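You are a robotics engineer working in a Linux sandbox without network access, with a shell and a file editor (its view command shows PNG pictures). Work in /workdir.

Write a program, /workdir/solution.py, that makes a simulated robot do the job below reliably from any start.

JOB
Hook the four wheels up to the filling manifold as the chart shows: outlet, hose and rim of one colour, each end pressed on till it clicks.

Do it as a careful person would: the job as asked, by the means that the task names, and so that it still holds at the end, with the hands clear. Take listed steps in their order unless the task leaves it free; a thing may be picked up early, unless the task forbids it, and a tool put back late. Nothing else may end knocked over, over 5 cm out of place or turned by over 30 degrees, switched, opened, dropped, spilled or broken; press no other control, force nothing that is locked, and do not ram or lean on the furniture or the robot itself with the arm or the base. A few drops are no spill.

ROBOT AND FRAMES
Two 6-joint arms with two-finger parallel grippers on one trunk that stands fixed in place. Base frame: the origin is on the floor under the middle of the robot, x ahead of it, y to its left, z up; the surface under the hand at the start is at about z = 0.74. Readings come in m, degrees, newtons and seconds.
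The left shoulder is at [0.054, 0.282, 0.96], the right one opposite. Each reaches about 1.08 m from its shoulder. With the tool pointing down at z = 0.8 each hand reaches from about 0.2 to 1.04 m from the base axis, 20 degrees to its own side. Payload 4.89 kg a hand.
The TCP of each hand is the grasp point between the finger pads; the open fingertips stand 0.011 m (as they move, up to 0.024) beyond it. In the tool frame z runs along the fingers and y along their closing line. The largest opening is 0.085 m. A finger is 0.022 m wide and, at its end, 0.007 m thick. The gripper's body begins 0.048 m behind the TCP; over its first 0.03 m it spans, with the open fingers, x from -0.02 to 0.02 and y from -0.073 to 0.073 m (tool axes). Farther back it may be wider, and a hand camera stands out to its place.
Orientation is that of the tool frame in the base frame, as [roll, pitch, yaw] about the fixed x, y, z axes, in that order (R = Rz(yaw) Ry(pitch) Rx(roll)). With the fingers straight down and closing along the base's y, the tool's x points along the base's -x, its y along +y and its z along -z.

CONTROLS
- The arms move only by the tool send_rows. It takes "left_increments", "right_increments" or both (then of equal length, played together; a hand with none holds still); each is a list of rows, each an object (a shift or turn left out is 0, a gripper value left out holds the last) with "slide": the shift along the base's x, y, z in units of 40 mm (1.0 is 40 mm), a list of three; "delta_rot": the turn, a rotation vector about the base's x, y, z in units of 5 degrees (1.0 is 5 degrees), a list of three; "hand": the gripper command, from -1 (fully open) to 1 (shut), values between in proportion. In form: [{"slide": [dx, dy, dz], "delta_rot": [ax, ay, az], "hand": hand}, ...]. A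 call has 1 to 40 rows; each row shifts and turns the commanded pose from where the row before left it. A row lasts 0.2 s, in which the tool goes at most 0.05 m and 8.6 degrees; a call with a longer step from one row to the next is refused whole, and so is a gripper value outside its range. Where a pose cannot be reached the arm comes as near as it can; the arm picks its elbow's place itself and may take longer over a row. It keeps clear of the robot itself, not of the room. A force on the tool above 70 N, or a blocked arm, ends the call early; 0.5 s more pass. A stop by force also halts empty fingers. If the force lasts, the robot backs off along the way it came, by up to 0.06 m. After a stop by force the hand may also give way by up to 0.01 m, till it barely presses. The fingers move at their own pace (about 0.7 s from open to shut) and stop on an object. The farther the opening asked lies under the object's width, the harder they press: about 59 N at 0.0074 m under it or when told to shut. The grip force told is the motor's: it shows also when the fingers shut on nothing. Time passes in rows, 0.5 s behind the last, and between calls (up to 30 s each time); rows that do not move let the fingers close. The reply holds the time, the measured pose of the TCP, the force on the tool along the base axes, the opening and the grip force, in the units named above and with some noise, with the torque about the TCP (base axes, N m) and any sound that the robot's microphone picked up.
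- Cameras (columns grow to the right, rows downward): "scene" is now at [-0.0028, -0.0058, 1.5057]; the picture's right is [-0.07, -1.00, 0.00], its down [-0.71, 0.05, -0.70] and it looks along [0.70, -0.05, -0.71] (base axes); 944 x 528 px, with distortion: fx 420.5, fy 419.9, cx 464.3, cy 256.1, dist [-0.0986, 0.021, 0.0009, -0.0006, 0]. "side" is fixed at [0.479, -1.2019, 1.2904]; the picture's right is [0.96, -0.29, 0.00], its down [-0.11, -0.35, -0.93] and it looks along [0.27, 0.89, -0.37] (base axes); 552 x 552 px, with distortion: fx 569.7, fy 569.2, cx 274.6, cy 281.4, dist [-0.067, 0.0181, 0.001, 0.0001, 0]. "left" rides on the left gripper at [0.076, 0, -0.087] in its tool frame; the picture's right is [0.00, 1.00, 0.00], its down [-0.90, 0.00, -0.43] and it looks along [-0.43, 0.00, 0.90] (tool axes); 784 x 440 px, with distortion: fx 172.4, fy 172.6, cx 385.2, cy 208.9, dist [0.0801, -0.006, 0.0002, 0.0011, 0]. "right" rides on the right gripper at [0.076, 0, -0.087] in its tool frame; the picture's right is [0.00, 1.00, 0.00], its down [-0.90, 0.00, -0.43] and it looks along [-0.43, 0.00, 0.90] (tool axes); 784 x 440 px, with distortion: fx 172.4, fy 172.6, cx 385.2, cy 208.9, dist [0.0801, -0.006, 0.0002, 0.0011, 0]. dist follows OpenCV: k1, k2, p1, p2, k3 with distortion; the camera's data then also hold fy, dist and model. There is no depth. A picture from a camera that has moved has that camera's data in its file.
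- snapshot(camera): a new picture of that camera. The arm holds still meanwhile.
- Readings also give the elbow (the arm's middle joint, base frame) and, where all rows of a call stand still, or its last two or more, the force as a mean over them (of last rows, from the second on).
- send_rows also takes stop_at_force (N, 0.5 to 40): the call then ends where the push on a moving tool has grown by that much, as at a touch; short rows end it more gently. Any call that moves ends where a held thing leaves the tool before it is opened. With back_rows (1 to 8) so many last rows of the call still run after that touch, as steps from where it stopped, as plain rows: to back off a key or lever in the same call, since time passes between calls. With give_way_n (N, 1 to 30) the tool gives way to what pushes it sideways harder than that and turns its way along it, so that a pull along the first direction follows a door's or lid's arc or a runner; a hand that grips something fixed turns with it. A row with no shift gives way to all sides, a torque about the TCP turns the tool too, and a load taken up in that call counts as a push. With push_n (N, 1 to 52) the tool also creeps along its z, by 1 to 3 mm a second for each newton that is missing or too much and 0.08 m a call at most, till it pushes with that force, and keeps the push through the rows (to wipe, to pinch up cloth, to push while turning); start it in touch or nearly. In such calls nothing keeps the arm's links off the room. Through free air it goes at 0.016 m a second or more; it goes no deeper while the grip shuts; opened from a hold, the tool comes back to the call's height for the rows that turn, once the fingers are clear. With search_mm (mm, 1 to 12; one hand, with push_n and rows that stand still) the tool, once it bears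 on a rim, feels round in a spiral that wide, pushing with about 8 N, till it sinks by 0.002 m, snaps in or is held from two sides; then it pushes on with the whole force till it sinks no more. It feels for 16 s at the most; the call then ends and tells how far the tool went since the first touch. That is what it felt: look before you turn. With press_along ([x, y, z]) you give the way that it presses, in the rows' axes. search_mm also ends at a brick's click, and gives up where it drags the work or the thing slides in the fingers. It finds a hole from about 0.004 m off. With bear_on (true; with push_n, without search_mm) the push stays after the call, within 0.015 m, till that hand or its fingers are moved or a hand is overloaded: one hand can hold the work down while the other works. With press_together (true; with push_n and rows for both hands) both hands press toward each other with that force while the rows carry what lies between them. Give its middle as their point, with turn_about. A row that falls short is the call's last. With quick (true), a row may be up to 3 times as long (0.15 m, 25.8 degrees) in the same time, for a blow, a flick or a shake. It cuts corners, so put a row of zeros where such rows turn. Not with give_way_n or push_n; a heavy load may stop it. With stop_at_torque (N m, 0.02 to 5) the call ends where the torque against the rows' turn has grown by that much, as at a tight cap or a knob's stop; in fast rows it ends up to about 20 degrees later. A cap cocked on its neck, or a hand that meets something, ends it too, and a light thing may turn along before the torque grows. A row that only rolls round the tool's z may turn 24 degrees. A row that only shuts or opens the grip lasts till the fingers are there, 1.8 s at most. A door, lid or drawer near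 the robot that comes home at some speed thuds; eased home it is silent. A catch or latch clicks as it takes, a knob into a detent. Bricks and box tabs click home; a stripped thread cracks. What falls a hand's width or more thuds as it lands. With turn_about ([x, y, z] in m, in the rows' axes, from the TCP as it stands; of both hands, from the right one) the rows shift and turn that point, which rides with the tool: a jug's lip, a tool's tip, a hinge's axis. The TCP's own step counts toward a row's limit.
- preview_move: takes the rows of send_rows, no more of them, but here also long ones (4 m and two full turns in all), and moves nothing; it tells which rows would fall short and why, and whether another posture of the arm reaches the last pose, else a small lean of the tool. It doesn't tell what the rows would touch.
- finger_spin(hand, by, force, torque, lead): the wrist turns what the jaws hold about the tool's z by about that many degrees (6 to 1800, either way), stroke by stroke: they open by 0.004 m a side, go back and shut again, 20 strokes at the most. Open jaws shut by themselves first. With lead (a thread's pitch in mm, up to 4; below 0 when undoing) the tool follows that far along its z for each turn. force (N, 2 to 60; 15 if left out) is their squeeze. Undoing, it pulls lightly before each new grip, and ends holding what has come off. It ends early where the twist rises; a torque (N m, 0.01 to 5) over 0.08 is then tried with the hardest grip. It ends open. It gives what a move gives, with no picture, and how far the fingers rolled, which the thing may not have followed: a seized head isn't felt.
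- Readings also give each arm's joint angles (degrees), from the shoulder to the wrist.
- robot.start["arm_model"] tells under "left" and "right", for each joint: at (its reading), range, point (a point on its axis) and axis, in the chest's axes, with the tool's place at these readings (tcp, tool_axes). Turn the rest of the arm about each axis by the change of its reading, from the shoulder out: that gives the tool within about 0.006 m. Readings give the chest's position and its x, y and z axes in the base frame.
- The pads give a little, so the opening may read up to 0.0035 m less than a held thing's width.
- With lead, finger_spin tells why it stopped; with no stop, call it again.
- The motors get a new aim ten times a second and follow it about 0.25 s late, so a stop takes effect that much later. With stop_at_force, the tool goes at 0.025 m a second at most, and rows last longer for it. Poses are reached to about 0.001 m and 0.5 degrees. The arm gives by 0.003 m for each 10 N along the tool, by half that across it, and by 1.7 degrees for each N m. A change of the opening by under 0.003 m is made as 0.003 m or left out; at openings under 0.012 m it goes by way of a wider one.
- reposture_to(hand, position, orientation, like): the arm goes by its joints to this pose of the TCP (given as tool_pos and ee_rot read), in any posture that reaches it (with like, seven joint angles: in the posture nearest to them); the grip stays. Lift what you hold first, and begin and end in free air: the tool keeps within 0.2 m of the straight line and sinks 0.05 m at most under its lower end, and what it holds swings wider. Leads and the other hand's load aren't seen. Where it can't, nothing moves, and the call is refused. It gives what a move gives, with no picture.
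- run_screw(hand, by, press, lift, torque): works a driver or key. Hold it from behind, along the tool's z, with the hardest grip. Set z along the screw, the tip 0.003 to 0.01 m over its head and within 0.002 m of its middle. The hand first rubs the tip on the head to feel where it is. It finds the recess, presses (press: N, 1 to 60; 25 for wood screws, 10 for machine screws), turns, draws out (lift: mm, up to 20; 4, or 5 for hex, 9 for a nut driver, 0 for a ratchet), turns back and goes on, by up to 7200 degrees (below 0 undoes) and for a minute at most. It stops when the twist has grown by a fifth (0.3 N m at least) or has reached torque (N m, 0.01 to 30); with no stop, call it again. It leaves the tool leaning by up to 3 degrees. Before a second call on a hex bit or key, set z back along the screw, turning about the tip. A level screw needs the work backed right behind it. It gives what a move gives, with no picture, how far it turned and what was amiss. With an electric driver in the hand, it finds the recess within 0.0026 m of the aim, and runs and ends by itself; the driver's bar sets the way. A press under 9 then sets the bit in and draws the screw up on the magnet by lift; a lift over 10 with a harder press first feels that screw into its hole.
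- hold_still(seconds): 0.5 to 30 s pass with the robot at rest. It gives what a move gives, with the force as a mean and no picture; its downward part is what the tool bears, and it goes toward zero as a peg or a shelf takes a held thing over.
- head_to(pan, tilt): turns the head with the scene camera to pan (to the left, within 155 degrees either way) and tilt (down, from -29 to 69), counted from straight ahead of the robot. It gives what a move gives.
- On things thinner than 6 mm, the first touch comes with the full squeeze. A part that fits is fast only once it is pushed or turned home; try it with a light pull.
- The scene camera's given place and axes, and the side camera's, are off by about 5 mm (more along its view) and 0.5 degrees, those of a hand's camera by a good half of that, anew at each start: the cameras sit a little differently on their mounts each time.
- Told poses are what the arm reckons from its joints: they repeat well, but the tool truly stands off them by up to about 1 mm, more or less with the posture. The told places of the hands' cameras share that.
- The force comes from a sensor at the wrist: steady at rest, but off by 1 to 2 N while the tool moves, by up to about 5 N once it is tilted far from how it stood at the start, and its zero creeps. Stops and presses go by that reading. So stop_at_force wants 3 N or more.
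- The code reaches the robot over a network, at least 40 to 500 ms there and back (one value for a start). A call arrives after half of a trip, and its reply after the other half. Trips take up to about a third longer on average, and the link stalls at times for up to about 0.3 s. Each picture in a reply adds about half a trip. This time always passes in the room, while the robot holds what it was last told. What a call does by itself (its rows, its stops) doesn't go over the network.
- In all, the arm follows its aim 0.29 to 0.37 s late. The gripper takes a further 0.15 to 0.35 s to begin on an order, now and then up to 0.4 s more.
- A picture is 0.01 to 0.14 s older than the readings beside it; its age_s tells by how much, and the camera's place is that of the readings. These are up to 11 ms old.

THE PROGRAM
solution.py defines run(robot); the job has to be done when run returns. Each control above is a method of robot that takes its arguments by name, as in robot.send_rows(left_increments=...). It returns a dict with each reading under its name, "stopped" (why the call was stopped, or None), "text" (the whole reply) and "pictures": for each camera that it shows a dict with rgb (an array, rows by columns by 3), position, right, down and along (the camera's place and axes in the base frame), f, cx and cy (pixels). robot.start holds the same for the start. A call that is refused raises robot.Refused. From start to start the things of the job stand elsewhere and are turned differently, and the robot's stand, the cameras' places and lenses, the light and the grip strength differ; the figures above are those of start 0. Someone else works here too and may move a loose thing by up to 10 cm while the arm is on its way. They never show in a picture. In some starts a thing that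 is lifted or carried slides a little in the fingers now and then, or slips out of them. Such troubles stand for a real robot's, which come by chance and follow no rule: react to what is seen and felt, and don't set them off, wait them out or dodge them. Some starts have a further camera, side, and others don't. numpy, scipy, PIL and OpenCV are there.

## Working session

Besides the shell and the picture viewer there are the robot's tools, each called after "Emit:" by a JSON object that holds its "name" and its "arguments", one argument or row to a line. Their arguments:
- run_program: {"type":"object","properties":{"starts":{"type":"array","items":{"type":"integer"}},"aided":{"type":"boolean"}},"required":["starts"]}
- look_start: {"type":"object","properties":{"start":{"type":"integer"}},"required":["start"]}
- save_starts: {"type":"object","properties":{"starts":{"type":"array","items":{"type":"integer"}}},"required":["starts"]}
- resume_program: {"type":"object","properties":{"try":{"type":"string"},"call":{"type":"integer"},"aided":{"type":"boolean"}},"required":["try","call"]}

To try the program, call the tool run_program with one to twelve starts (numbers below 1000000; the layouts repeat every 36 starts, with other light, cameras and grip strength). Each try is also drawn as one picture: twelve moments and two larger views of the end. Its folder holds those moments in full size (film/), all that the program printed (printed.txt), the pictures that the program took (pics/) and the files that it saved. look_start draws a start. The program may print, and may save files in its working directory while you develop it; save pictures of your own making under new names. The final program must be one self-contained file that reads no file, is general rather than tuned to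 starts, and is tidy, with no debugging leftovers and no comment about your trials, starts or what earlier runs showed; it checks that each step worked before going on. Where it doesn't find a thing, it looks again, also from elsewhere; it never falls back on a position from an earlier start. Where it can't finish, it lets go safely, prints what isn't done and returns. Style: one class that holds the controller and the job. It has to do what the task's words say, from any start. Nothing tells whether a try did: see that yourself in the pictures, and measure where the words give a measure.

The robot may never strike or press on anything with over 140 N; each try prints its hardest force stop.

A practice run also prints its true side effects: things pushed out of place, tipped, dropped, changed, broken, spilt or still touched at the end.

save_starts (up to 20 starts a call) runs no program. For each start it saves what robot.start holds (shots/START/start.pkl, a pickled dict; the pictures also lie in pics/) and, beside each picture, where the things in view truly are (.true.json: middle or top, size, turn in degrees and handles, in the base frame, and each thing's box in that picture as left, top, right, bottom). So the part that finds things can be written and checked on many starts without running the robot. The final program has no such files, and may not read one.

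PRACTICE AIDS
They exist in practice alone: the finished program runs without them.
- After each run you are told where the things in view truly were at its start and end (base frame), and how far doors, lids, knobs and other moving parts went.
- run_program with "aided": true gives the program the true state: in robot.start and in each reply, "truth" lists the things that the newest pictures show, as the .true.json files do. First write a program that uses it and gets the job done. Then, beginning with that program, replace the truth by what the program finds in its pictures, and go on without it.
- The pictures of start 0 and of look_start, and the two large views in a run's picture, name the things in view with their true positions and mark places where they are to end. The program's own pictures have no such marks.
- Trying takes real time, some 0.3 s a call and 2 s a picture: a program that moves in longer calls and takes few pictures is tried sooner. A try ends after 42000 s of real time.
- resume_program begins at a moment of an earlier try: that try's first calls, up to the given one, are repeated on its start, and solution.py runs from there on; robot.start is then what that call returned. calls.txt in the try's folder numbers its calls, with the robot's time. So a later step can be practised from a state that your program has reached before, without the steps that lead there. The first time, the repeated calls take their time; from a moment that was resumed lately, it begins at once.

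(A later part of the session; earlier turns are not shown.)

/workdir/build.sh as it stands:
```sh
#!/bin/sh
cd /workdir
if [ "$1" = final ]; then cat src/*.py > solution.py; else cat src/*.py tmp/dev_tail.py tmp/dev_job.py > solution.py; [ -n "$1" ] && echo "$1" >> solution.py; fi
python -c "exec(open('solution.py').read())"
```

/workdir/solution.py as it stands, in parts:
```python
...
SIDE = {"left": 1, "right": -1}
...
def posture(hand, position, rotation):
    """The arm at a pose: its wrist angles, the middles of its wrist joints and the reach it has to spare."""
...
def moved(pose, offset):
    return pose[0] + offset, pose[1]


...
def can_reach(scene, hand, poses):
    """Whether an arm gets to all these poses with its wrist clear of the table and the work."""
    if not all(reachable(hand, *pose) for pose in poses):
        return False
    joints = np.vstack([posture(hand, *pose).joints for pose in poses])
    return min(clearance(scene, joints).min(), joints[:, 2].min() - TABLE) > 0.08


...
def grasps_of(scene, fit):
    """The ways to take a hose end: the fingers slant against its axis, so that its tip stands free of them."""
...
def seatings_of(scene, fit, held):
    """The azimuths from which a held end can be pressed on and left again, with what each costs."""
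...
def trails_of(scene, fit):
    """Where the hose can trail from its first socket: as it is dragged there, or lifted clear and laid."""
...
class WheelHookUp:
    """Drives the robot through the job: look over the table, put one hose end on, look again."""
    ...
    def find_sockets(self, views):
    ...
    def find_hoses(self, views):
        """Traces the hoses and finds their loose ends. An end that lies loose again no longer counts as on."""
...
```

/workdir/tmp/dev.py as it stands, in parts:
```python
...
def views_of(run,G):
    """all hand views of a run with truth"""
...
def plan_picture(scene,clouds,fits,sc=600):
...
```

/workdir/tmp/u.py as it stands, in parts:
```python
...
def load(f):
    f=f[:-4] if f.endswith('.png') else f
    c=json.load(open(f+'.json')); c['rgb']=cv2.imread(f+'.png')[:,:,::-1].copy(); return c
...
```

```bash
cd /workdir && cat src/d_arm.py src/e_plan.py
```

```text
# ---------------------------------------------------------------- the arms

def leaning(azimuth, lean):
    """The tool pointing down with its camera looking toward an azimuth, leaning that way by some degrees."""
    return turn(UP, azimuth) @ turn((0, 1, 0), -lean) @ np.diag([-1.0, 1.0, -1.0])


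def posture(hand, position, rotation):
    """The arm at a pose: its wrist angles, the middles of its wrist joints and the reach it has to spare."""
    side, z = SIDE[hand], rotation[:, 2]
    last = position - 0.2418 * z
    from_base = last - (0.06, 0.42 * side, 0.96)
    heading = azimuth_of(from_base) + side * np.degrees(np.arcsin(min(0.134 / np.hypot(*from_base[:2]), 1)))
    ahead, left = level(heading), level(heading + 90)
    link = unit(np.cross(z, left))
    middle = last - 0.1 * link
    span = np.hypot((from_base - 0.1 * link) @ ahead, middle[2] - 0.96)
    angles = np.degrees([np.radians(heading), np.arctan2(link[2], link @ ahead), np.arcsin(z @ left),
                         np.arctan2(np.cross(link, rotation[:, 0]) @ z, -link @ rotation[:, 0])])
    return Record(angles=angles, joints=np.array([last, middle, middle + 0.127 * side * left]), spare=0.817 - span)


def wrist_rotation(angles):
    """The tool's rotation at the wrist angles that posture gives."""
    heading, pitch, sway, roll = angles
    return (Rotation.from_euler("ZYX", [heading, -pitch, sway], degrees=True).as_matrix()
            @ turn(UP, roll) @ np.diag([-1.0, 1.0, -1.0]))


def reachable(hand, position, rotation, spare=0.012):
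    arm = posture(hand, position, rotation)
    _, pitch, sway, roll = np.abs(arm.angles)
    return arm.spare > spare and pitch < 95 and sway < 72 and roll < 168


def between(hand, start, end, step):
    """Poses from one to another, a row apart, with the wrist's joints turning evenly."""
    first, last = posture(hand, *start).angles, posture(hand, *end).angles
    count = 1 + int(max(np.linalg.norm(end[0] - start[0]) / step, np.abs(last - first).sum() / ROW_TURN))
    return [(start[0] + (end[0] - start[0]) * part, wrist_rotation(first + (last - first) * part))
            for part in np.arange(1, count + 1) / count]


def rows_through(poses):
    return [{"slide": ((p1 - p0) / 0.04).tolist(),
             "delta_rot": (Rotation.from_matrix(r1 @ r0.T).as_rotvec(degrees=True) / 5).tolist()}
            for (p0, r0), (p1, r1) in zip(poses, poses[1:])]


def grip_value(opening):
    return float(np.interp(opening, [0, 0.0195, 0.0405, OPEN], [1, 0.55, 0.05, -1]))


# ---------------------------------------------------------------- planning

@lru_cache
def gripper_points(opening):
    return np.vstack([block_points(block, 0.009) for block in gripper_blocks(opening)])


def placed(pose, points):
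    return pose[0] + points @ pose[1].T


def moved(pose, offset):
    return pose[0] + offset, pose[1]


def count_inside(blocks, pose, points, margin=0.005):
    """How many of the points lie in or close to some blocks of the tool."""
    x, y, z = ((points - pose[0]) @ pose[1]).T
    inside = np.zeros(len(points), bool)
    for one, other in np.array(blocks):
        part = np.clip((z - one[0]) / (other[0] - one[0]), 0, 1)[:, None]
        level_z, x0, x1, y0, y1 = (one + part * (other - one)).T
        inside |= np.max([np.abs(z - level_z), x0 - x, x - x1, y0 - y, y - y1], 0) < margin
    return inside.sum()


def soft_things(scene, colour):
    """Points on the other hoses and on their loose ends."""
    points = [cloud for paint, cloud in scene.hoses.items() if paint != colour]
    points += [cone(fit.middle, fit.axis, start, end, radius - 0.003)[::4] for fit in scene.ends.values()
               if fit.colour != colour for start, end, radius, _ in FITTING[fit.kind].parts]
    return np.vstack(points)


def can_reach(scene, hand, poses):
    """Whether an arm gets to all these poses with its wrist clear of the table and the work."""
    if not all(reachable(hand, *pose) for pose in poses):
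        return False
    joints = np.vstack([posture(hand, *pose).joints for pose in poses])
    return min(clearance(scene, joints).min(), joints[:, 2].min() - TABLE) > 0.08


def holding(held, place, azimuth, dip=90):
    """The tool's pose with the held end at a place, its tip dipping by some degrees, its hose toward an azimuth."""
    cos, sin = np.cos(np.radians(dip)), np.sin(np.radians(dip))
    rotation = (frame(sin * DOWN - cos * level(azimuth), cos * DOWN + sin * level(azimuth))
                @ frame(held.axis, np.array([0, 0, 1.0])).T)
    return place - rotation @ held.middle, rotation


def in_tool(pose, fit):
    return Record(middle=(fit.middle - pose[0]) @ pose[1], axis=fit.axis @ pose[1])


def grasps_of(scene, fit):
    """The ways to take a hose end: the fingers slant against its axis, so that its tip stands free of them."""
    others, own = soft_things(scene, fit.colour), scene.hoses[fit.colour]
    others = others[np.linalg.norm(others - fit.middle, axis=1) < 0.25]
    own = own[np.linalg.norm(own - fit.middle, axis=1) > 0.045]
    up, sideways = across(fit.axis)
    options = []
    for slant, roll in product((45, 55, 65, 75), range(-180, 180, 12)):
        inward = -np.cos(np.radians(roll)) * up - np.sin(np.radians(roll)) * sideways
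        rotation = frame(np.cos(np.radians(slant)) * fit.axis + np.sin(np.radians(slant)) * inward, fit.axis)
        corner = fit.middle + fit.axis * min(0, 0.016 - 0.022 * np.sin(np.radians(slant)))
        touching = corner - rotation @ (-0.011, 0, finger_reach(GRIP_WIDTH)), rotation
        for opening in (0.036, 0.027):
            lowest = min(placed(touching, gripper_points(width))[:, 2].min() for width in (opening, GRIP_WIDTH))
            depth = min(0.012, (lowest - TABLE - 0.0012) / max(-inward[2], 0.05))
            if depth < 0.0055 or inward[2] > 0.3:
                continue
            pose = moved(touching, inward * depth)
            way_in = [moved(pose, -inward * back) for back in (0, 0.012, 0.03, 0.055)]
            room = min(clearance(scene, placed(step, gripper_points(opening))).min() for step in way_in[::2])
            if room < 0.002:
                continue
            blocks, tip = gripper_blocks(opening), finger_reach(opening)
            jaws = [[(z, -0.011, 0.011, -opening / 2 - 0.008, opening / 2 + 0.008) for z in (tip, tip - 0.035)]]
            cost = (0.05 * (slant - 45) + 400 * max(0.0075 - depth, 0) + 0.6 * (opening < 0.03)
                    + 300 * max(0.008 - room, 0) + 0.5 * (1 + rotation[2, 2]) + 0.003 * abs(roll)
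                    + 0.5 * count_inside(jaws, pose, np.vstack([others, own]), 0.0035)
                    + 0.04 * sum(count_inside(blocks, step, np.vstack([others, own])) for step in way_in))
            options.append(Record(pose=pose, inward=inward, opening=opening, slant=slant, cost=cost,
                                  held=in_tool(pose, fit)))
    return options


def seated_middle(scene, colour, kind):
    return at_height(scene.sockets[colour, kind], FITTING[kind].seated)


def seatings_of(scene, fit, held):
    """The azimuths from which a held end can be pressed on and left again, with what each costs."""
    place, others = seated_middle(scene, fit.colour, fit.kind), soft_things(scene, fit.colour)
    options = []
    for azimuth in range(-130, 131, 10):
        pose = holding(held, place, azimuth)
        way = [pose, moved(pose, 0.035 * UP), moved(pose, 0.075 * UP), moved(pose, 0.015 * UP - 0.04 * level(azimuth))]
        room = min(clearance(scene, placed(step, gripper_points(LET_GO))).min() for step in way[::3])
        if room > 0.002:
            touched = sum(count_inside(gripper_blocks(LET_GO), step, others) for step in way)
            options.append(Record(azimuth=azimuth, place=place, way=way, cost=300 * max(0.005 - room, 0) + 0.03 * touched))
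    return options


def hose_length(scene, colour):
    outer = np.linalg.norm(scene.sockets[colour, "plug"] - scene.manifold.middle) > OUTLET_PITCH
    return OUTER_HOSE if outer else INNER_HOSE


def other_end(kind):
    return "chuck" if kind == "plug" else "plug"


def landing_cost(scene, colour, spot):
    """How ill a spot suits a hose's free end. It belongs on the open strip in front of the manifold."""
    spot = at_height(spot, TABLE + 0.01)
    offset = spot - scene.manifold.middle
    before, room = offset @ scene.manifold.front, clearance(scene, spot)
    if not 0.02 < before < 0.165 or abs(offset @ scene.manifold.along) > 0.48 or room < 0.025:
        return np.inf
    ends = [fit.middle for fit in scene.ends.values() if fit.colour != colour]
    return (60 * max(0.06 - room, 0) + 60 * max(before - 0.125, 0)
            + sum(30 * max(0.045 - np.linalg.norm(end - spot), 0) for end in ends))


def astray(scene, colour):
    """Whether a loose hose lies over or among the manifold and the wheels."""
    points = scene.hoses[colour]
    behind = (points - scene.manifold.middle) @ scene.manifold.front < 0.015
    return (behind & (clearance(scene, points * (1, 1, 0) + TABLE * UP) < 0.02)).sum() > 5


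def trails_of(scene, fit):
    """Where the hose can trail from its first socket: as it is dragged there, or lifted clear and laid."""
    socket, length = scene.sockets[fit.colour, fit.kind], hose_length(scene, fit.colour)
    span = length - 0.13
    options = [Record(azimuth=azimuth, landing=socket + span * level(azimuth), lift=True, cost=2.5)
               for azimuth in range(-180, 180, 6)]
    free = scene.ends.get((fit.colour, other_end(fit.kind)))
    if free and not astray(scene, fit.colour):
        offset = (free.middle - socket) * (1, 1, 0)
        if np.linalg.norm(offset) > 0.55 * span:
            landing = socket + offset * min(1, span / np.linalg.norm(offset))
            landing += scene.manifold.front * 0.5 * ((free.middle - landing) @ scene.manifold.front)
            options.append(Record(azimuth=azimuth_of(landing - socket), landing=landing, lift=False, cost=0))
    for trail in options:
        line = at_height(socket, TABLE + 0.11) + np.arange(0.02, 0.12, 0.01)[:, None] * level(trail.azimuth)
        trail.cost += landing_cost(scene, fit.colour, trail.landing) + 100 * max(0.012 - clearance(scene, line).min(), 0)
    return [trail for trail in options if np.isfinite(trail.cost)]


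def bearing(pose, held):
    """The azimuth and dip at which a pose holds a hose end."""
    axis = pose[1] @ held.axis
    return azimuth_of(np.cross(pose[1][:, 1], DOWN)), np.degrees(np.arcsin(-axis[2]))


def hanging(scene, fit, held, spot, azimuth):
    """The pose from which the hose hangs free with its lower end just over a spot."""
    height = TABLE + hose_length(scene, fit.colour) - 0.01
    return holding(held, at_height(spot - 0.08 * level(azimuth), height), azimuth, 45)


def sweep_round(scene, fit, grasp, seating):
    """Poses that take a hose's second end round the first, by the front, the gripper facing it."""
    anchor = scene.sockets[fit.colour, other_end(fit.kind)]
    front = azimuth_of(scene.manifold.front)
    offsets = [(place - anchor)[:2] for place in (fit.middle, seating.place)]
    angles = [wrap(azimuth_of(offset) - front) for offset in offsets]
    radii = np.minimum(np.linalg.norm(offsets, axis=1), hose_length(scene, fit.colour) - 0.12)
    azimuths = bearing(grasp.pose, grasp.held)[0], seating.azimuth
    poses = []
    for part in np.linspace(0, 1, 2 + int(abs(angles[1] - angles[0]) / 25))[:-1]:
        angle, radius = (1 - part) * np.array([angles[0], radii[0]]) + part * np.array([angles[1], radii[1]])
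        facing = np.clip(angle + wrap(front + 180), min(azimuths), max(azimuths))
        poses.append(holding(grasp.held, at_height(anchor + radius * level(front + angle), CARRY),
                             azimuths[0] if part == 0 else facing, 70 if part == 0 else 90))
    return poses


def way_over(scene, hand, fit, grasp, seating, trail):
    """The poses that lift a hose end and those that then bring it near its place; None if out of reach."""
    azimuth, _ = bearing(grasp.pose, grasp.held)
    lift = [moved(grasp.pose, -0.03 * grasp.inward + 0.01 * UP)]
    if trail is None:
        carry = sweep_round(scene, fit, grasp, seating)
    elif trail.lift:
        middle = scene.hoses[fit.colour].mean(0)
        over = [hanging(scene, fit, grasp.held, middle + part * (trail.landing - middle), azimuth) for part in (0, 0.3, 0.6, 1)]
        lift += [holding(grasp.held, at_height(fit.middle, CARRY), azimuth, 25)]
        lift += [pose for pose in over if reachable(hand, *pose)][:1]
        facing = seating.azimuth + 0.5 * wrap(trail.azimuth - seating.azimuth)
        carry = [hanging(scene, fit, grasp.held, trail.landing, facing)]
    else:
        lift += [holding(grasp.held, at_height(fit.middle, CARRY - 0.04), azimuth, 40)]
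        carry = [holding(grasp.held, at_height(seating.place + 0.09 * scene.manifold.front, CARRY), seating.azimuth, 70)]
    return (lift, carry) if can_reach(scene, hand, lift + carry) else None


def best_plan(scene, fit, hands, luck):
    """The cheapest way to bring a hose end to its socket. Luck adds to each grasp's and seating's cost."""
    grasps = grasps_of(scene, fit)
    second = (fit.colour, other_end(fit.kind)) in scene.on
    trails = [None] if second else trails_of(scene, fit)
    to_anchor = azimuth_of(scene.sockets[fit.colour, other_end(fit.kind)] - scene.sockets[fit.colour, fit.kind])
    plans = []
    for hand, slant in product(hands, {grasp.slant for grasp in grasps}):
        usable = [(grasp.cost + luck(), grasp) for grasp in grasps if grasp.slant == slant
                  and can_reach(scene, hand, [grasp.pose, moved(grasp.pose, -0.06 * grasp.inward)])]
        if not usable:
            continue
        grasp_cost, grasp = min(usable, key=lambda option: option[0])
        for seating in seatings_of(scene, fit, grasp.held):
            if can_reach(scene, hand, seating.way):
                seating_cost = seating.cost + luck() + 30 * max(0.04 - posture(hand, *seating.way[2]).spare, 0)
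                for trail in trails:
                    askew = wrap(seating.azimuth - (to_anchor if second else trail.azimuth))
                    cost = grasp_cost + seating_cost + (0.3 * (askew / 45) ** 2 if second else trail.cost + (askew / 45) ** 2)
                    plans.append(Record(hand=hand, fit=fit, grasp=grasp, seating=seating, trail=trail, cost=cost))
    return first_workable(scene, plans)


def first_workable(scene, plans):
    for plan in sorted(plans, key=lambda plan: plan.cost)[:300]:
        way = way_over(scene, plan.hand, plan.fit, plan.grasp, plan.seating, plan.trail)
        if way:
            plan.lift, plan.carry = way
            return plan
    return None


def tidy_plan(scene, fit, hands, luck):
    """The cheapest way to lift a loose hose by one end and lay it along the front of the manifold."""
    manifold, span = scene.manifold, hose_length(scene, fit.colour) - 0.02
    ends = np.array([end.middle for end in scene.ends.values() if end.colour != fit.colour]).reshape(-1, 3)
    grasps, plans = grasps_of(scene, fit), []
    for hand in hands:
        usable = [(grasp.cost + luck(), grasp) for grasp in grasps
                  if can_reach(scene, hand, [grasp.pose, moved(grasp.pose, -0.06 * grasp.inward)])]
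        if not usable:
            continue
        grasp_cost, grasp = min(usable, key=lambda option: option[0])
        for before, along, sign in product(np.arange(0.08, 0.155, 0.015), np.arange(-0.45, 0.46, 0.05), (1, -1)):
            place = at_height(manifold.middle + before * manifold.front + along * manifold.along, TABLE + 0.011)
            azimuth = azimuth_of(sign * manifold.along)
            line = place + np.linspace(0, span, 20)[:, None] * level(azimuth)
            pose = holding(grasp.held, place, azimuth, 0)
            cost = (grasp_cost + luck() + landing_cost(scene, fit.colour, line[0]) + landing_cost(scene, fit.colour, line[-1])
                    + 60 * np.maximum(0.035 - np.linalg.norm(line[:, None] - ends, axis=-1).min(0), 0).sum()
                    + abs(azimuth - bearing(grasp.pose, grasp.held)[0]) / 360)
            if np.isfinite(cost) and can_reach(scene, hand, [pose]):
                plans.append(Record(hand=hand, fit=fit, grasp=grasp, cost=cost, seating=Record(azimuth=azimuth, place=place),
                                    trail=Record(azimuth=azimuth, landing=line[-1], lift=True)))
    return first_workable(scene, plans)


def resting_place(scene, hand, fit, held):
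    """A clear spot in front of the manifold, and the azimuth, at which a held end can be laid down."""
    begun = (fit.colour, other_end(fit.kind)) in scene.on
    free = scene.ends.get((fit.colour, other_end(fit.kind)), fit)
    anchor = scene.sockets[fit.colour, other_end(fit.kind)] if begun else free.middle
    options = [(99, fit.middle, azimuth_of(-fit.axis))]
    for angle in range(-180, 180, 10):
        place = at_height(anchor + (hose_length(scene, fit.colour) - 0.13) * level(angle), TABLE + 0.011)
        pose = holding(held, place, wrap(angle + 180), 0)
        if can_reach(scene, hand, [pose]) and clearance(scene, placed(pose, gripper_points(LET_GO))).min() > 0.005:
            cost = landing_cost(scene, fit.colour, place) + 5 * np.linalg.norm(place - scene.sockets[fit.colour, fit.kind])
            options.append((cost, place, wrap(angle + 180)))
    return min(options, key=lambda option: option[0])[1:]
```

```bash
cd /workdir && cat src/f_job.py
```

```text
# ---------------------------------------------------------------- the job

class WheelHookUp:
    """Drives the robot through the job: look over the table, put one hose end on, look again."""

    STATIONS = [((0.68, 0.16), 18), ((0.82, 0.22), -5), ((0.74, 0.45), 5)]
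    MOST_STEPS = 30

    def __init__(self, robot):
        self.robot = robot
        self.reading = robot.start
        self.mounts = {}
        self.told_places = {}
        for hand in SIDE:
            picture = robot.start["pictures"][hand]
            self.told_places[hand] = (picture["position"] - self.pose(hand)[0]) @ tool_rotation(picture)
        self.scene = Record(manifold=None, wheels={}, sockets={}, on=set(), hoses={}, ends={})
        self.setbacks = Counter()
        self.random = np.random.default_rng(0)

    # ---- moving and feeling

    def pose(self, hand):
        return (np.array(self.reading[hand + "_tool_pos"]),
                Rotation.from_euler("xyz", self.reading[hand + "_ee_rot"], degrees=True).as_matrix())

    def width(self, hand):
        return self.reading[hand + "_gripper_width"]

    def force(self, hand):
        return np.array(self.reading.get(hand + "_mean force", self.reading[hand + "_force"]))

    def send(self, rows, **options):
        """Plays rows, given by hand, and tells whether they ran to their end."""
        count = max(map(len, rows.values()))
        for first in range(0, count, 40):
            part = {hand + "_increments": (own + [{}] * (count - len(own)))[first:first + 40] for hand, own in rows.items()}
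            self.reading = self.robot.send_rows(**part, **options)
            if self.reading["stopped"]:
                return False
        return True

    def rows_to(self, hand, poses, step=ROW_SHIFT, opening=None):
        path = [self.pose(hand)]
        for pose in poses:
            path += between(hand, path[-1], pose, step)
        rows = rows_through(path)
        if opening is not None:
            rows[0]["hand"] = grip_value(opening)
        return rows

    def go(self, hand, *poses, step=ROW_SHIFT, opening=None, **options):
        return self.send({hand: self.rows_to(hand, poses, step, opening) + [{}]}, **options)

    def shift(self, hand, offset, step=0.005, **options):
        """Moves the hand's aim by an offset, whatever it presses on."""
        count = 1 + int(np.linalg.norm(offset) / step)
        return self.send({hand: [{"slide": (offset / count / 0.04).tolist()}] * count + [{}] * 3}, **options)

    def grip(self, hand, opening):
        self.send({hand: [{"hand": grip_value(opening)}]})

    def holds(self, hand):
        return abs(self.width(hand) - GRIP_WIDTH - 0.001) < 0.0035

    def aloft(self, hand, pose):
        """A pose at travelling height over another, drawn in toward the shoulder as far as the reach asks."""
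        position = at_height(pose[0], max(TRAVEL, pose[0][2]))
        while posture(hand, position, pose[1]).spare < 0.012:
            position = position + 0.01 * unit(np.array([0.06, 0.42 * SIDE[hand], position[2]]) - position)
        return position, pose[1]

    def go_both(self, place, lean):
        """Takes the open hands to a place and its mirror image at travelling height."""
        self.send({hand: self.rows_to(hand, [(np.array([place[0], place[1] * side, TRAVEL]), leaning(0, lean))], opening=OPEN)
                   + [{}] for hand, side in SIDE.items()})

    def park(self):
        self.go_both((0.6, 0.6), 0)

    def withdraw(self, hand):
        """Lifts the empty hand out of the work and takes it to its own side."""
        self.go(hand, self.aloft(hand, self.pose(hand)), step=0.02)
        self.go(hand, (np.array([0.66, 0.3 * SIDE[hand], TRAVEL]), leaning(0, 0)))

    # ---- looking

    def picture(self, hand):
        return self.robot.snapshot(camera=hand)["pictures"][hand]

    def look(self, hand):
        return make_view(self.picture(hand), self.mounts[hand], self.told_places[hand], self.width(hand))

    def survey(self):
        """Looks over the table from six places, others after each setback, and tells whether the work was found."""
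        pictures = {hand: [] for hand in SIDE}
        for place, lean in self.STATIONS:
            aside = self.random.uniform((-0.05, -0.02), (0.01, 0.05)) if self.setbacks else 0
            self.go_both(np.array(place) + aside, lean)
            for hand in SIDE:
                pictures[hand].append(self.picture(hand))
        self.park()
        self.mounts = self.mounts or {hand: camera_mount(pictures[hand]) for hand in SIDE}
        views = [make_view(picture, self.mounts[hand], self.told_places[hand], OPEN)
                 for hand in SIDE for picture in pictures[hand]]
        if not self.find_sockets(views):
            return False
        self.find_hoses(views)
        return True

    def find_sockets(self, views):
        scene = self.scene
        for colour in PAINT:
            wheel = find_wheel(views, colour)
            if wheel is None:
                return False
            if (colour, "chuck") in scene.on:
                valve = scene.sockets[colour, "chuck"]
                if np.linalg.norm(wheel - scene.wheels[colour]) > 0.008:
                    valve = valve + wheel - scene.wheels[colour]
            else:
                valve = find_valve(views, colour, wheel)
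            if valve is None:
                return False
            scene.wheels[colour], scene.sockets[colour, "chuck"] = wheel, valve
        scene.manifold = scene.manifold or find_manifold(views, scene.wheels)
        if scene.manifold:
            scene.sockets.update({(colour, "plug"): top for colour, top in scene.manifold.outlets.items()})
        return scene.manifold is not None

    def find_hoses(self, views):
        """Traces the hoses and finds their loose ends. An end that lies loose again no longer counts as on."""
        scene = self.scene
        scene.ends = {}
        for colour in sorted(PAINT, key=lambda colour: colour == "yellow"):
            points, thickness = trace_hose(views, scene, colour)
            scene.hoses[colour] = points[np.unique(np.round(points / 0.005), axis=0, return_index=True)[1]]
            for kind, fit in find_fittings(views, scene, colour, points, thickness).items():
                if (colour, kind) in scene.on and not stands_on(views, scene, colour, kind):
                    scene.on.remove((colour, kind))
                if (colour, kind) not in scene.on:
                    scene.ends[colour, kind] = fit

    def look_closely(self, plan):
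        """The hose end as it shows from two places just over the planned grasp; None if it is no longer there."""
        hand, fit, grasp = plan.hand, plan.fit, plan.grasp
        over = moved(grasp.pose, -0.055 * grasp.inward + 0.015 * UP)
        self.go(hand, self.aloft(hand, over), opening=0.045)
        views = []
        for side in (1, -1):
            self.go(hand, moved(over, 0.03 * side * unit(over[1][:, 1] * (1, 1, 0))), step=0.025)
            views.append(self.look(hand))
        return refit(views, self.scene, fit)

    # ---- handling a hose end

    def take(self, plan):
        """Grips the hose end and gives its pose in the tool, or None with the hand open again."""
        hand, fit, grasp = plan.hand, plan.fit, plan.grasp
        self.go(hand, moved(grasp.pose, -0.055 * grasp.inward), moved(grasp.pose, -0.022 * grasp.inward),
                step=0.015, opening=grasp.opening)
        near = refit([self.look(hand)], self.scene, fit)
        if near is None or np.linalg.norm(near.middle - fit.middle) > 0.006:
            self.go(hand, moved(grasp.pose, -0.055 * grasp.inward), step=0.015)
            return None
        offset = near.middle - fit.middle
        aim = moved(grasp.pose, (offset - grasp.inward * (offset @ grasp.inward)) * (1, 1, 0))
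        self.go(hand, aim, step=0.004, stop_at_force=7)
        if np.linalg.norm(self.pose(hand)[0] - aim[0]) < 0.0035:
            self.grip(hand, 0)
            if self.holds(hand):
                held = in_tool(self.pose(hand), near)
                held.middle[1], held.axis = 0, unit(held.axis * (1, 0, 1))
                return held
            self.grip(hand, grasp.opening)
        self.go(hand, moved(grasp.pose, -0.055 * grasp.inward), step=0.015)
        return None

    def carry(self, plan):
        """Lifts the held end, minding that the hose comes free, and brings it near its place."""
        hand = plan.hand
        return (self.go(hand, *plan.lift, step=0.015, stop_at_force=7) and self.holds(hand)
                and self.go(hand, *plan.carry, step=0.02) and self.holds(hand))

    def line_up(self, plan, held):
        """Looks at the held end and its socket from just over it. Gives the end's pose in the tool, or None."""
        hand, scene, colour, kind = plan.hand, self.scene, plan.fit.colour, plan.fit.kind
        azimuth, views = plan.seating.azimuth, []
        for aside in ((0.025, -0.025) if kind == "chuck" else (0,)):
            place = at_height(scene.sockets[colour, kind] + aside * level(azimuth + 90), CARRY - 0.01)
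            if not (self.go(hand, holding(held, place, azimuth), step=0.015) and self.holds(hand)):
                return None
            views.append(self.look(hand))
        if kind == "chuck":
            wheel = find_wheel(views, colour)
            valve = None if wheel is None else find_valve(views, colour, wheel)
            if valve is None:
                return None
            scene.wheels[colour], scene.sockets[colour, kind] = wheel, valve
        return held_pose(views[-1], scene, plan.fit, held)

    def press_on(self, plan, held):
        """Feels the held end into its socket and presses, a little harder each time, until it snaps."""
        hand, colour, kind = plan.hand, plan.fit.colour, plan.fit.kind
        seated = holding(held, seated_middle(self.scene, colour, kind), plan.seating.azimuth)
        entry = self.scene.sockets[colour, kind][2] + FITTING[kind].tip - FITTING[kind].seated
        if not (self.go(hand, moved(seated, (entry + 0.03) * UP), step=0.015)
                and self.go(hand, moved(seated, (entry + 0.004) * UP), step=0.005, stop_at_force=5)):
            return False
        self.send({hand: [{}] * 4})
        free = self.force(hand)
        self.send({hand: [{}] * 5}, push_n=10, search_mm=6, press_along=DOWN.tolist())
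        for _ in range(25):
            if "snap" in self.reading["text"]:
                break
            load, above = self.force(hand) - free, self.pose(hand)[0][2] - seated[0][2]
            if load[2] > 55 or above < -0.006 or above > entry - 0.0015:
                break
            self.shift(hand, 0.003 * DOWN + 0.0002 * load * (1, 1, 0))
        snapped = "snap" in self.reading["text"]
        for _ in range(6):
            load = self.force(hand) - free
            if np.linalg.norm(load) < 3:
                break
            self.shift(hand, load * (0.0002, 0.0002, 0.0004))
        return snapped

    def leave(self, plan):
        """Lets go of a seated end and backs out from under its hose."""
        hand, back = plan.hand, -level(plan.seating.azimuth)
        self.grip(hand, LET_GO)
        pose = self.pose(hand)
        self.go(hand, moved(pose, 0.04 * back + 0.015 * UP), moved(pose, 0.07 * back + 0.08 * UP), step=0.01, stop_at_force=8)

    def lay_down(self, hand, held, place, azimuth):
        """Lays the held end flat at a place and lets go of it."""
        pose = holding(held, at_height(place, TABLE + 0.011), azimuth, 0)
        self.go(hand, moved(pose, 0.04 * UP), step=0.02)
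        self.go(hand, pose, step=0.005, stop_at_force=4)
        self.grip(hand, LET_GO)
        self.go(hand, moved(self.pose(hand), 0.06 * UP), step=0.015)

    def give_back(self, plan, held):
        """Puts an end that did not go on back on the table, or only opens the hand if it is lost."""
        hand = plan.hand
        if not self.holds(hand):
            self.grip(hand, LET_GO)
            return
        place, azimuth = resting_place(self.scene, hand, plan.fit, held)
        pose = self.pose(hand)
        self.go(hand, moved(pose, max(CARRY - pose[0][2], 0) * UP), step=0.01, stop_at_force=10)
        self.go(hand, holding(held, at_height(place, CARRY - 0.03), azimuth, 45), step=0.02)
        self.lay_down(hand, held, place, azimuth)

    # ---- the job

    def plan_for(self, fit, planner, hands=tuple(SIDE)):
        scatter = min(self.setbacks[fit.colour, fit.kind], 3)
        return planner(self.scene, fit, hands, lambda: self.random.uniform(0, scatter))

    def next_step(self):
        """The planner and the plan for what to do next: hoses are finished one by one, the inner ones first."""
        scene, options = self.scene, []
        for (colour, kind), fit in scene.ends.items():
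            begun = (colour, other_end(kind)) in scene.on
            outer = hose_length(scene, colour) == OUTER_HOSE
            tidy = not begun and outer and astray(scene, colour)
            rank = -20 if begun else -10 if tidy else 10 * outer
            options.append((rank + 3 * self.setbacks[colour, kind], tidy_plan if tidy else best_plan, fit))
        best = (np.inf, None, None)
        for rank, planner, fit in sorted(options, key=lambda option: option[0]):
            plan = self.plan_for(fit, planner) if rank < best[0] else None
            if plan and rank + plan.cost < best[0]:
                best = (rank + plan.cost, planner, plan)
        return best[1:]

    def do_step(self, planner, plan):
        """Takes a hose end and either presses it on or lays its hose in front. Tells whether that worked."""
        fit = self.look_closely(plan)
        plan = fit and self.plan_for(fit, planner, [plan.hand])
        held = plan and self.take(plan)
        if not held:
            return False
        if self.carry(plan):
            if planner is tidy_plan:
                self.lay_down(plan.hand, held, plan.seating.place, plan.seating.azimuth)
                return True
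            lined_up = self.line_up(plan, held)
            if lined_up and self.press_on(plan, lined_up):
                self.scene.on.add((fit.colour, fit.kind))
                self.leave(plan)
                return True
        self.give_back(plan, held)
        return False

    def work(self):
        for _ in range(self.MOST_STEPS):
            if not self.survey():
                self.setbacks["survey"] += 1
                continue
            if len(self.scene.on) == 2 * len(PAINT):
                return
            planner, plan = self.next_step()
            if plan is None:
                self.setbacks["survey"] += 1
                continue
            if not self.do_step(planner, plan):
                self.setbacks[plan.fit.colour, plan.fit.kind] += 1
            self.withdraw(plan.hand)
        self.park()
        missing = [" ".join(end) for end in product(PAINT, FITTING) if end not in self.scene.on]
        print("Not done: these hose ends are not on: " + ", ".join(missing))


def run(robot):
    WheelHookUp(robot).work()
```

```bash
cd /workdir && cat tmp/dev_tail.py tmp/dev_job.py tmp/dev.py tmp/t2.py
```

```text
import pickle as _pk, time as _tm
class _Proxy:
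    def __init__(s, robot):
        s._r = robot; s.start = robot.start; s.Refused = robot.Refused
        s.truth = {}; s._f = open('calls.pkl', 'wb'); s._n = 0; s._save('start', {}, robot.start)
    def _save(s, name, kw, r):
        q = dict(r)
        if q.get('pictures'): q['pictures'] = {k: {a: b for a, b in p.items() if a != 'rgb'} for k, p in q['pictures'].items()}
        _pk.dump((name, kw, q), s._f); s._f.flush()
    def __getattr__(s, name):
        def call(**kw):
            s._n += 1
            try:
                r = getattr(s._r, name)(**kw)
            except s.Refused as e:
                LOG('   #%d REFUSED' % s._n, name, e); s._save(name, kw, {'refused': str(e)}); raise
            s._save(name, kw, r)
            if 'truth' in r and name == 'snapshot': s.truth.update({t['name']: t for t in r['truth']})
            if name == 'snapshot': LOG('   #%d snap' % s._n, kw['camera'])
            else:
                known = ('time_s', 'left_', 'right_', 'chest', 'head', 'left joints', 'right joints', 'stopped')
                extra = [l[:110] for l in r['text'].split('\n') if l and not l.startswith(known)]
                for h in ('left', 'right'):
                    if h + '_increments' in kw:
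                        LOG('   #%d' % s._n, h[0], 't%.0f' % r['time_s'], len(kw[h + '_increments']), {k: v for k, v in kw.items() if 'incr' not in k} or '', r[h + '_tool_pos'], 'F', r[h + '_force'], 'w', r[h + '_gripper_width'], (r['stopped'] or '')[:60], extra or '')
            return r
        return call
_logf = None
def LOG(*a):
    if _logf: print(*a, file=_logf, flush=True)
_run = run
def run(robot):
    global _logf
    np.set_printoptions(precision=4, suppress=True, linewidth=200)
    _logf = open('log.txt', 'w'); t0 = _tm.time()
    try:
        _run(_Proxy(robot))
    finally:
        LOG('real', _tm.time() - t0, 'cpu', _tm.process_time())


def _brief(p):
    if p is None: return None
    az,dip=bearing(p.grasp.pose,p.grasp.held); t=p.trail
    return '%s %s %s cost %.1f | grasp c%.1f slant %d open %.3f az %.0f dip %.0f | seat az %.0f c%.1f | trail %s'%(p.hand,p.fit.colour,p.fit.kind,p.cost,p.grasp.cost,p.grasp.slant,p.grasp.opening,az,dip,p.seating.azimuth,getattr(p.seating,'cost',0),t and '%.0f %s lift %s c%.1f'%(t.azimuth,t.landing[:2].round(2),t.lift,getattr(t,'cost',0)))
def _fit(f): return f and '%s %s m%.2f'%(f.middle.round(4),f.axis.round(2),getattr(f,'misfit',0))
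def _truth(job,colour,kind):
    t=getattr(job.robot,'truth',{}).get(colour+(' hose plug' if kind=='plug' else ' valve chuck'))
    return t and (t['centre'],t['tilt'])
def _centre(f,kind): return f.middle+f.axis*(FITTING[kind].tip+FITTING[kind].tail)/2
def _wrap(name,after):
    f=getattr(WheelHookUp,name)
    def g(self,*a,**k):
        if name not in('plan_for','next_step','find_hoses'): LOG(' >',name)
        r=f(self,*a,**k); after(self,r,*a); return r
    setattr(WheelHookUp,name,g)
def _side(job):
    if FILM: job.robot.snapshot(camera='side' if 'side' in job.robot.start['pictures'] else 'scene')
def _surveyed(job,r):
    LOG('SURVEY',r,'on',sorted(job.scene.on),dict(job.setbacks))
    for (c,k),f in job.scene.ends.items(): LOG('    end',c,k,_fit(f),'centre',_centre(f,k).round(3),_truth(job,c,k))
    job._n=getattr(job,'_n',0)+1; _pk.dump(job.scene,open('scene%02d.pkl'%job._n,'wb')); _side(job)
def _lined(job,r,plan,held):
    LOG('LINED',_fit(held),'->',_fit(r),'socket',job.scene.sockets[plan.fit.colour,plan.fit.kind])
    if r:
        p,R=job.pose(plan.hand); LOG('    centre',(p+R@_centre(r,plan.fit.kind)).round(4),_truth(job,plan.fit.colour,plan.fit.kind))
    _side(job)
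FILM=True
_wrap('survey',_surveyed)
_wrap('plan_for',lambda j,r,*a:LOG('    plan',a[0].colour,a[0].kind,a[1].__name__,_brief(r)))
_wrap('next_step',lambda j,r:LOG('STEP',r[0] and r[0].__name__,_brief(r[1])))
_wrap('look_closely',lambda j,r,p:LOG('CLOSE',_fit(r),r and _centre(r,r.kind).round(4),_truth(j,p.fit.colour,p.fit.kind)))
_wrap('take',lambda j,r,p:(LOG('TAKE',_fit(r)),_side(j)))
_wrap('carry',lambda j,r,p:(LOG('CARRY',r),_side(j)))
_wrap('line_up',_lined)
_wrap('press_on',lambda j,r,*a:(LOG('PRESS',r),_side(j)))
_wrap('leave',lambda j,r,*a:_side(j))
_wrap('give_back',lambda j,r,*a:LOG('GAVE BACK'))
_wrap('do_step',lambda j,r,*a:LOG('DONE' if r else 'FAILED',_brief(a[1])))
import pickle,glob,cv2,os,sys,time,numpy as np
np.set_printoptions(precision=4,suppress=True,linewidth=200)
def calls(run,images=True):
    out=[]; f=open(f'{run}/calls.pkl','rb')
    while True:
        try: out.append(pickle.load(f))
        except EOFError: break
    files=sorted(x for x in glob.glob(f'{run}/pics/*.png') if not os.path.basename(x).startswith('000'))
    k=0
    for name,kw,r in out:
        for cam,p in (r.get('pictures') or {}).items():
            if name=='start': fn=f'{run}/pics/000_{cam}.png'
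            else: fn=files[k]; k+=1; assert cam in fn
            p['file']=fn
            if images and os.path.exists(fn): p['rgb']=cv2.imread(fn)[:,:,::-1].copy()
    return out
def shots(run):
    """list of (camera, picture, last readings, truth)"""
    res=[]; last=None
    for i,(name,kw,r) in enumerate(calls(run)):
        if name!='snapshot' and 'refused' not in r: last=r
        for cam,p in (r.get('pictures') or {}).items():
            p['call']=i; res.append((cam,p,last,{t['name']:t for t in r.get('truth',[])}))
    return res
def source(*parts):
    return ''.join(open(f).read() for f in sorted(glob.glob('/workdir/src/*.py')) if not parts or os.path.basename(f)[0] in parts)
def views_of(run,G):
    """all hand views of a run with truth"""
    S=shots(run); H=[s for s in S if s[0] in ('left','right')]; C={}
    for h in ('left','right'):
        own=[s for s in H if s[0]==h]; p,r=own[0][1],own[0][2]
        C[h]=(G['camera_mount']([s[1] for s in own[:4] if s[2][h+'_gripper_width']>0.084]),G['tool_rotation'](p).T@(p['position']-r[h+'_tool_pos']))
    V=[]
    for h,p,r,T in H:
        v=G['make_view'](p,*C[h],r[h+'_gripper_width']); v.truth=T; v.hand=h; v.rgb=p['rgb']; v.call=p['call']; v.opening=r[h+'_gripper_width']; V.append(v)
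    return V
def scene_of(V,G):
    R=G['Record']; W={c:G['find_wheel'](V,c) for c in G['PAINT']}; m=G['find_manifold'](V,W)
    s=R(wheels=W,manifold=m,on=set(),sockets={},ends={},hoses={})
    for c in W: s.sockets[c,'plug']=m.outlets[c]; s.sockets[c,'chuck']=G['find_valve'](V,c,W[c])
    return s
BGR={'red':(0,0,255),'yellow':(0,200,230),'green':(0,170,0),'blue':(255,100,0)}
def plan_picture(scene,clouds,fits,sc=600):
    im=np.full((int(0.95*sc),int(1.4*sc),3),255,np.uint8)
    top=lambda p:(int((0.7-p[1])*sc),int((1.2-p[0])*sc)); side=lambda p:(int((0.7-p[1])*sc),int((0.93-(p[2]-0.74))*sc))
    for c,w in scene.wheels.items(): cv2.circle(im,top(w),int(0.081*sc),(160,160,160),1)
    for (c,k),p in scene.sockets.items(): cv2.circle(im,top(p),4,BGR[c],1)
    for c,P in clouds.items():
        for p in P:
            for f in (top,side): cv2.circle(im,f(p),1,BGR[c],-1)
    for f in fits:
        for g in (top,side): cv2.arrowedLine(im,g(f.middle-0.02*f.axis),g(f.middle+0.035*f.axis),(0,0,0) if f.kind=='plug' else (255,0,255),1,tipLength=0.3)
    return im
def fit_picture(G,views,fits,size=170,half=0.05):
    rows=[]
    for f in fits:
        row=[]
        for v in views:
            uv=G['project'](v,f.middle)[0]; r=max(8,half*172/max((f.middle-v.place)@v.axes[2],0.03)*1.2); k=size/2/r
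            A=np.array([[k,0,size/2-k*uv[0]],[0,k,size/2-k*uv[1]]]); im=cv2.warpAffine(v.rgb[:,:,::-1].copy(),A,(size,size),flags=cv2.INTER_CUBIC)
            for pts,_ in G['fitting_solids'](f.colour,f.kind,f.middle,f.axis):
                q=G['project'](v,pts)@A[:,:2].T+A[:,2]
                cv2.polylines(im,[cv2.convexHull(np.clip(q,-2000,2000).round().astype(np.int32))],True,(255,0,255),1)
            cv2.putText(im,'%s %.2f'%(f.kind,f.misfit),(2,12),0,0.4,(0,0,0),1); row.append(im)
        rows.append(np.hstack(row))
    return np.vstack(rows)
import sys; sys.path.insert(0,'tmp')
from dev import *
exec(open('solution.py').read())
_logf=sys.stdout
for run in sys.argv[1:]:
    V=views_of('runs/009_start'+run,globals())[2:8]
    j=WheelHookUp.__new__(WheelHookUp); j.scene=Record(manifold=None, wheels={}, sockets={}, on=set(), hoses={}, ends={}); j.setbacks=Counter(); j.random=np.random.default_rng(0)
    j.find_sockets(V); j.find_hoses(V); t=time.time(); print('start',run); j.next_step(); print(time.time()-t)
```

View /workdir/start0/pics/000_scene.png

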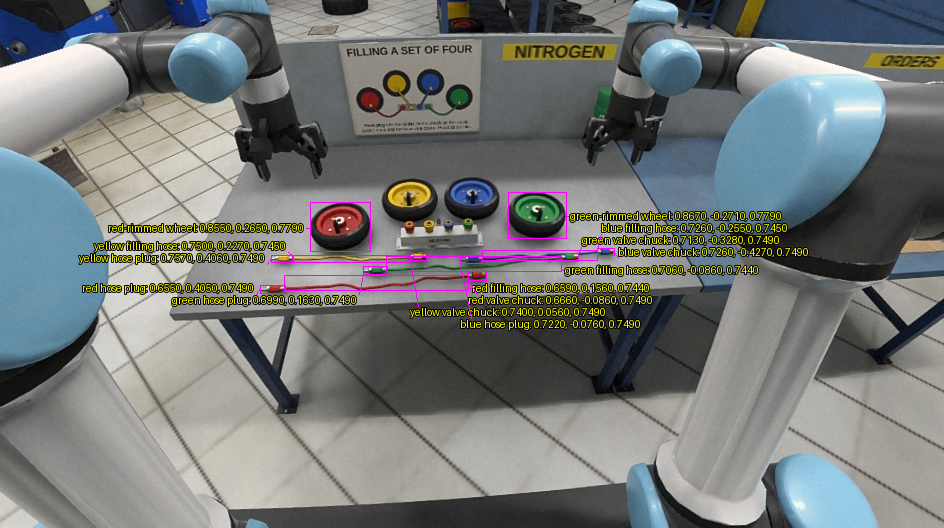

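```bash
cd /workdir && sed -i 's/azimuth_of(np.cross(pose\[1\]\[:, 1\], DOWN))/azimuth_of(np.cross(DOWN, pose[1][:, 1]))/' src/e_plan.py && ./build.sh && python tmp/t2.py 0 1 3 6 15 2>&1 | cut -c1-220
```

```text
start 0
    plan blue plug best_plan None
    plan blue chuck best_plan right blue chuck cost 5.7 | grasp c0.9 slant 45 open 0.036 az 91 dip -1 | seat az 90 c0.0 | trail 176 [ 0.73 -0.09] lift False c1.2
    plan yellow chuck best_plan None
    plan yellow plug best_plan left yellow plug cost 3.6 | grasp c0.9 slant 55 open 0.036 az -93 dip -3 | seat az -110 c0.0 | trail -120 [ 0.71 -0.12] lift True c2.7
STEP best_plan left yellow plug cost 3.6 | grasp c0.9 slant 55 open 0.036 az -93 dip -3 | seat az -110 c0.0 | trail -120 [ 0.71 -0.12] lift True c2.7
0.8318850994110107
start 1
    plan blue plug best_plan right blue plug cost 4.2 | grasp c3.0 slant 45 open 0.027 az -88 dip -1 | seat az -80 c0.0 | trail -106 [ 0.75 -0.29] lift False c0.8
    plan blue chuck best_plan right blue chuck cost 8.1 | grasp c3.9 slant 55 open 0.036 az 92 dip -3 | seat az 90 c0.0 | trail 164 [ 0.74 -0.15] lift False c1.5
    plan yellow chuck best_plan right yellow chuck cost 7.4 | grasp c1.9 slant 45 open 0.036 az 98 dip -1 | seat az 80 c0.0 | trail 150 [0.76 0.07] lift True c3.0
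    plan yellow plug best_plan left yellow plug cost 4.3 | grasp c0.4 slant 45 open 0.036 az -83 dip -0 | seat az -100 c0.0 | trail -138 [ 0.67 -0.19] lift True c3.2
STEP best_plan right blue plug cost 4.2 | grasp c3.0 slant 45 open 0.027 az -88 dip -1 | seat az -80 c0.0 | trail -106 [ 0.75 -0.29] lift False c0.8
1.8413670063018799
start 3
    plan green chuck tidy_plan left green chuck cost 2.8 | grasp c2.7 slant 45 open 0.036 az 88 dip -1 | seat az 90 c0.0 | trail 90 [0.73 0.22] lift True c0.0
    plan green plug tidy_plan None
STEP tidy_plan left green chuck cost 2.8 | grasp c2.7 slant 45 open 0.036 az 88 dip -1 | seat az 90 c0.0 | trail 90 [0.73 0.22] lift True c0.0
0.30121946334838867
start 6
    plan red plug tidy_plan None
    plan blue plug best_plan right blue plug cost 4.1 | grasp c1.6 slant 55 open 0.036 az -86 dip 1 | seat az -70 c0.0 | trail -102 [ 0.77 -0.24] lift False c2.0
    plan blue chuck best_plan None
    plan yellow chuck best_plan left yellow chuck cost 8.9 | grasp c2.2 slant 45 open 0.036 az 87 dip 1 | seat az -90 c0.0 | trail -156 [ 0.75 -0.03] lift True c4.5
    plan yellow plug best_plan left yellow plug cost 3.8 | grasp c1.3 slant 65 open 0.036 az -93 dip -1 | seat az -110 c0.0 | trail -120 [ 0.72 -0.17] lift True c2.5
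STEP best_plan left yellow plug cost 3.8 | grasp c1.3 slant 65 open 0.036 az -93 dip -1 | seat az -110 c0.0 | trail -120 [ 0.72 -0.17] lift True c2.5
1.5087339878082275
start 15
    plan green plug tidy_plan None
    plan green chuck tidy_plan None
    plan blue chuck best_plan right blue chuck cost 8.0 | grasp c0.1 slant 45 open 0.036 az 6 dip 10 | seat az 90 c0.0 | trail 174 [ 0.75 -0.08] lift True c4.4
    plan blue plug best_plan None
    plan yellow chuck best_plan None
    plan yellow plug best_plan left yellow plug cost 3.4 | grasp c0.8 slant 45 open 0.036 az -86 dip -2 | seat az -110 c0.0 | trail -120 [ 0.72 -0.12] lift True c2.5
STEP best_plan left yellow plug cost 3.4 | grasp c0.8 slant 45 open 0.036 az -86 dip -2 | seat az -110 c0.0 | trail -120 [ 0.72 -0.12] lift True c2.5
1.2617008686065674
```

```bash
cd /workdir && ./build.sh "WheelHookUp.MOST_STEPS=10"; cat > tmp/t3.py <<'EOF'
import sys; sys.path.insert(0,'tmp')
from dev import *
exec(open('solution.py').read())
_logf=sys.stdout
run,colour,kind=sys.argv[1:4]
if run.endswith('.pkl'):
    scene=pickle.load(open(run,'rb'))
else:
    V=views_of('runs/009_start'+run,globals())[2:8]
    j=WheelHookUp.__new__(WheelHookUp); j.scene=Record(manifold=None, wheels={}, sockets={}, on=set(), hoses={}, ends={}); j.setbacks=Counter(); j.random=np.random.default_rng(0)
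    j.find_sockets(V); j.find_hoses(V); scene=j.scene
    pickle.dump(scene,open('tmp/scene%s.pkl'%run,'wb'))
cv2.imwrite('tmp/plan.png',plan_picture(scene,scene.hoses,scene.ends.values(),800))
fit=scene.ends[colour,kind]; print(fit)
G=grasps_of(scene,fit)
for g in sorted(G,key=lambda g:g.cost)[:12]:
    print('grasp %.2f slant %d open %.3f inward %s'%(g.cost,g.slant,g.opening,g.inward), [(h,can_reach(scene,h,[g.pose, moved(g.pose,-0.06*g.inward)]),posture(h,*g.pose).angles.round(0),round(posture(h,*g.pose).spare,3)) for h in SIDE])
print([(round(t.azimuth),t.lift,round(t.cost,1)) for t in trails_of(scene,fit)])
if G:
  g=min(G,key=lambda g:g.cost)
  print([(s.azimuth,round(s.cost,1),[h[0] for h in SIDE if can_reach(scene,h,s.way)]) for s in seatings_of(scene,fit,g.held)])
EOF
python tmp/t3.py 0 blue plug
```

```text
namespace(colour='blue', kind='plug', middle=array([ 0.722 , -0.0835,  0.7463]), axis=array([-0.007 ,  0.9979, -0.065 ]), misfit=np.float64(0.22421606112827416))
[(-162, True, np.float64(5.2)), (-156, True, np.float64(5.0)), (-150, True, np.float64(4.4)), (-144, True, np.float64(3.5)), (-138, True, np.float64(2.7)), (-132, True, 2.5), (-126, True, 2.5), (-120, True, 2.5), (-114, True, 2.5), (-108, True, 2.5), (-102, True, np.float64(3.2)), (114, True, np.float64(3.8)), (120, True, np.float64(2.9)), (126, True, np.float64(2.5)), (132, True, 2.5), (138, True, 2.5), (144, True, np.float64(3.2)), (150, True, np.float64(3.8)), (156, True, np.float64(4.3)), (162, True, np.float64(4.7)), (-108, False, 0)]
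```

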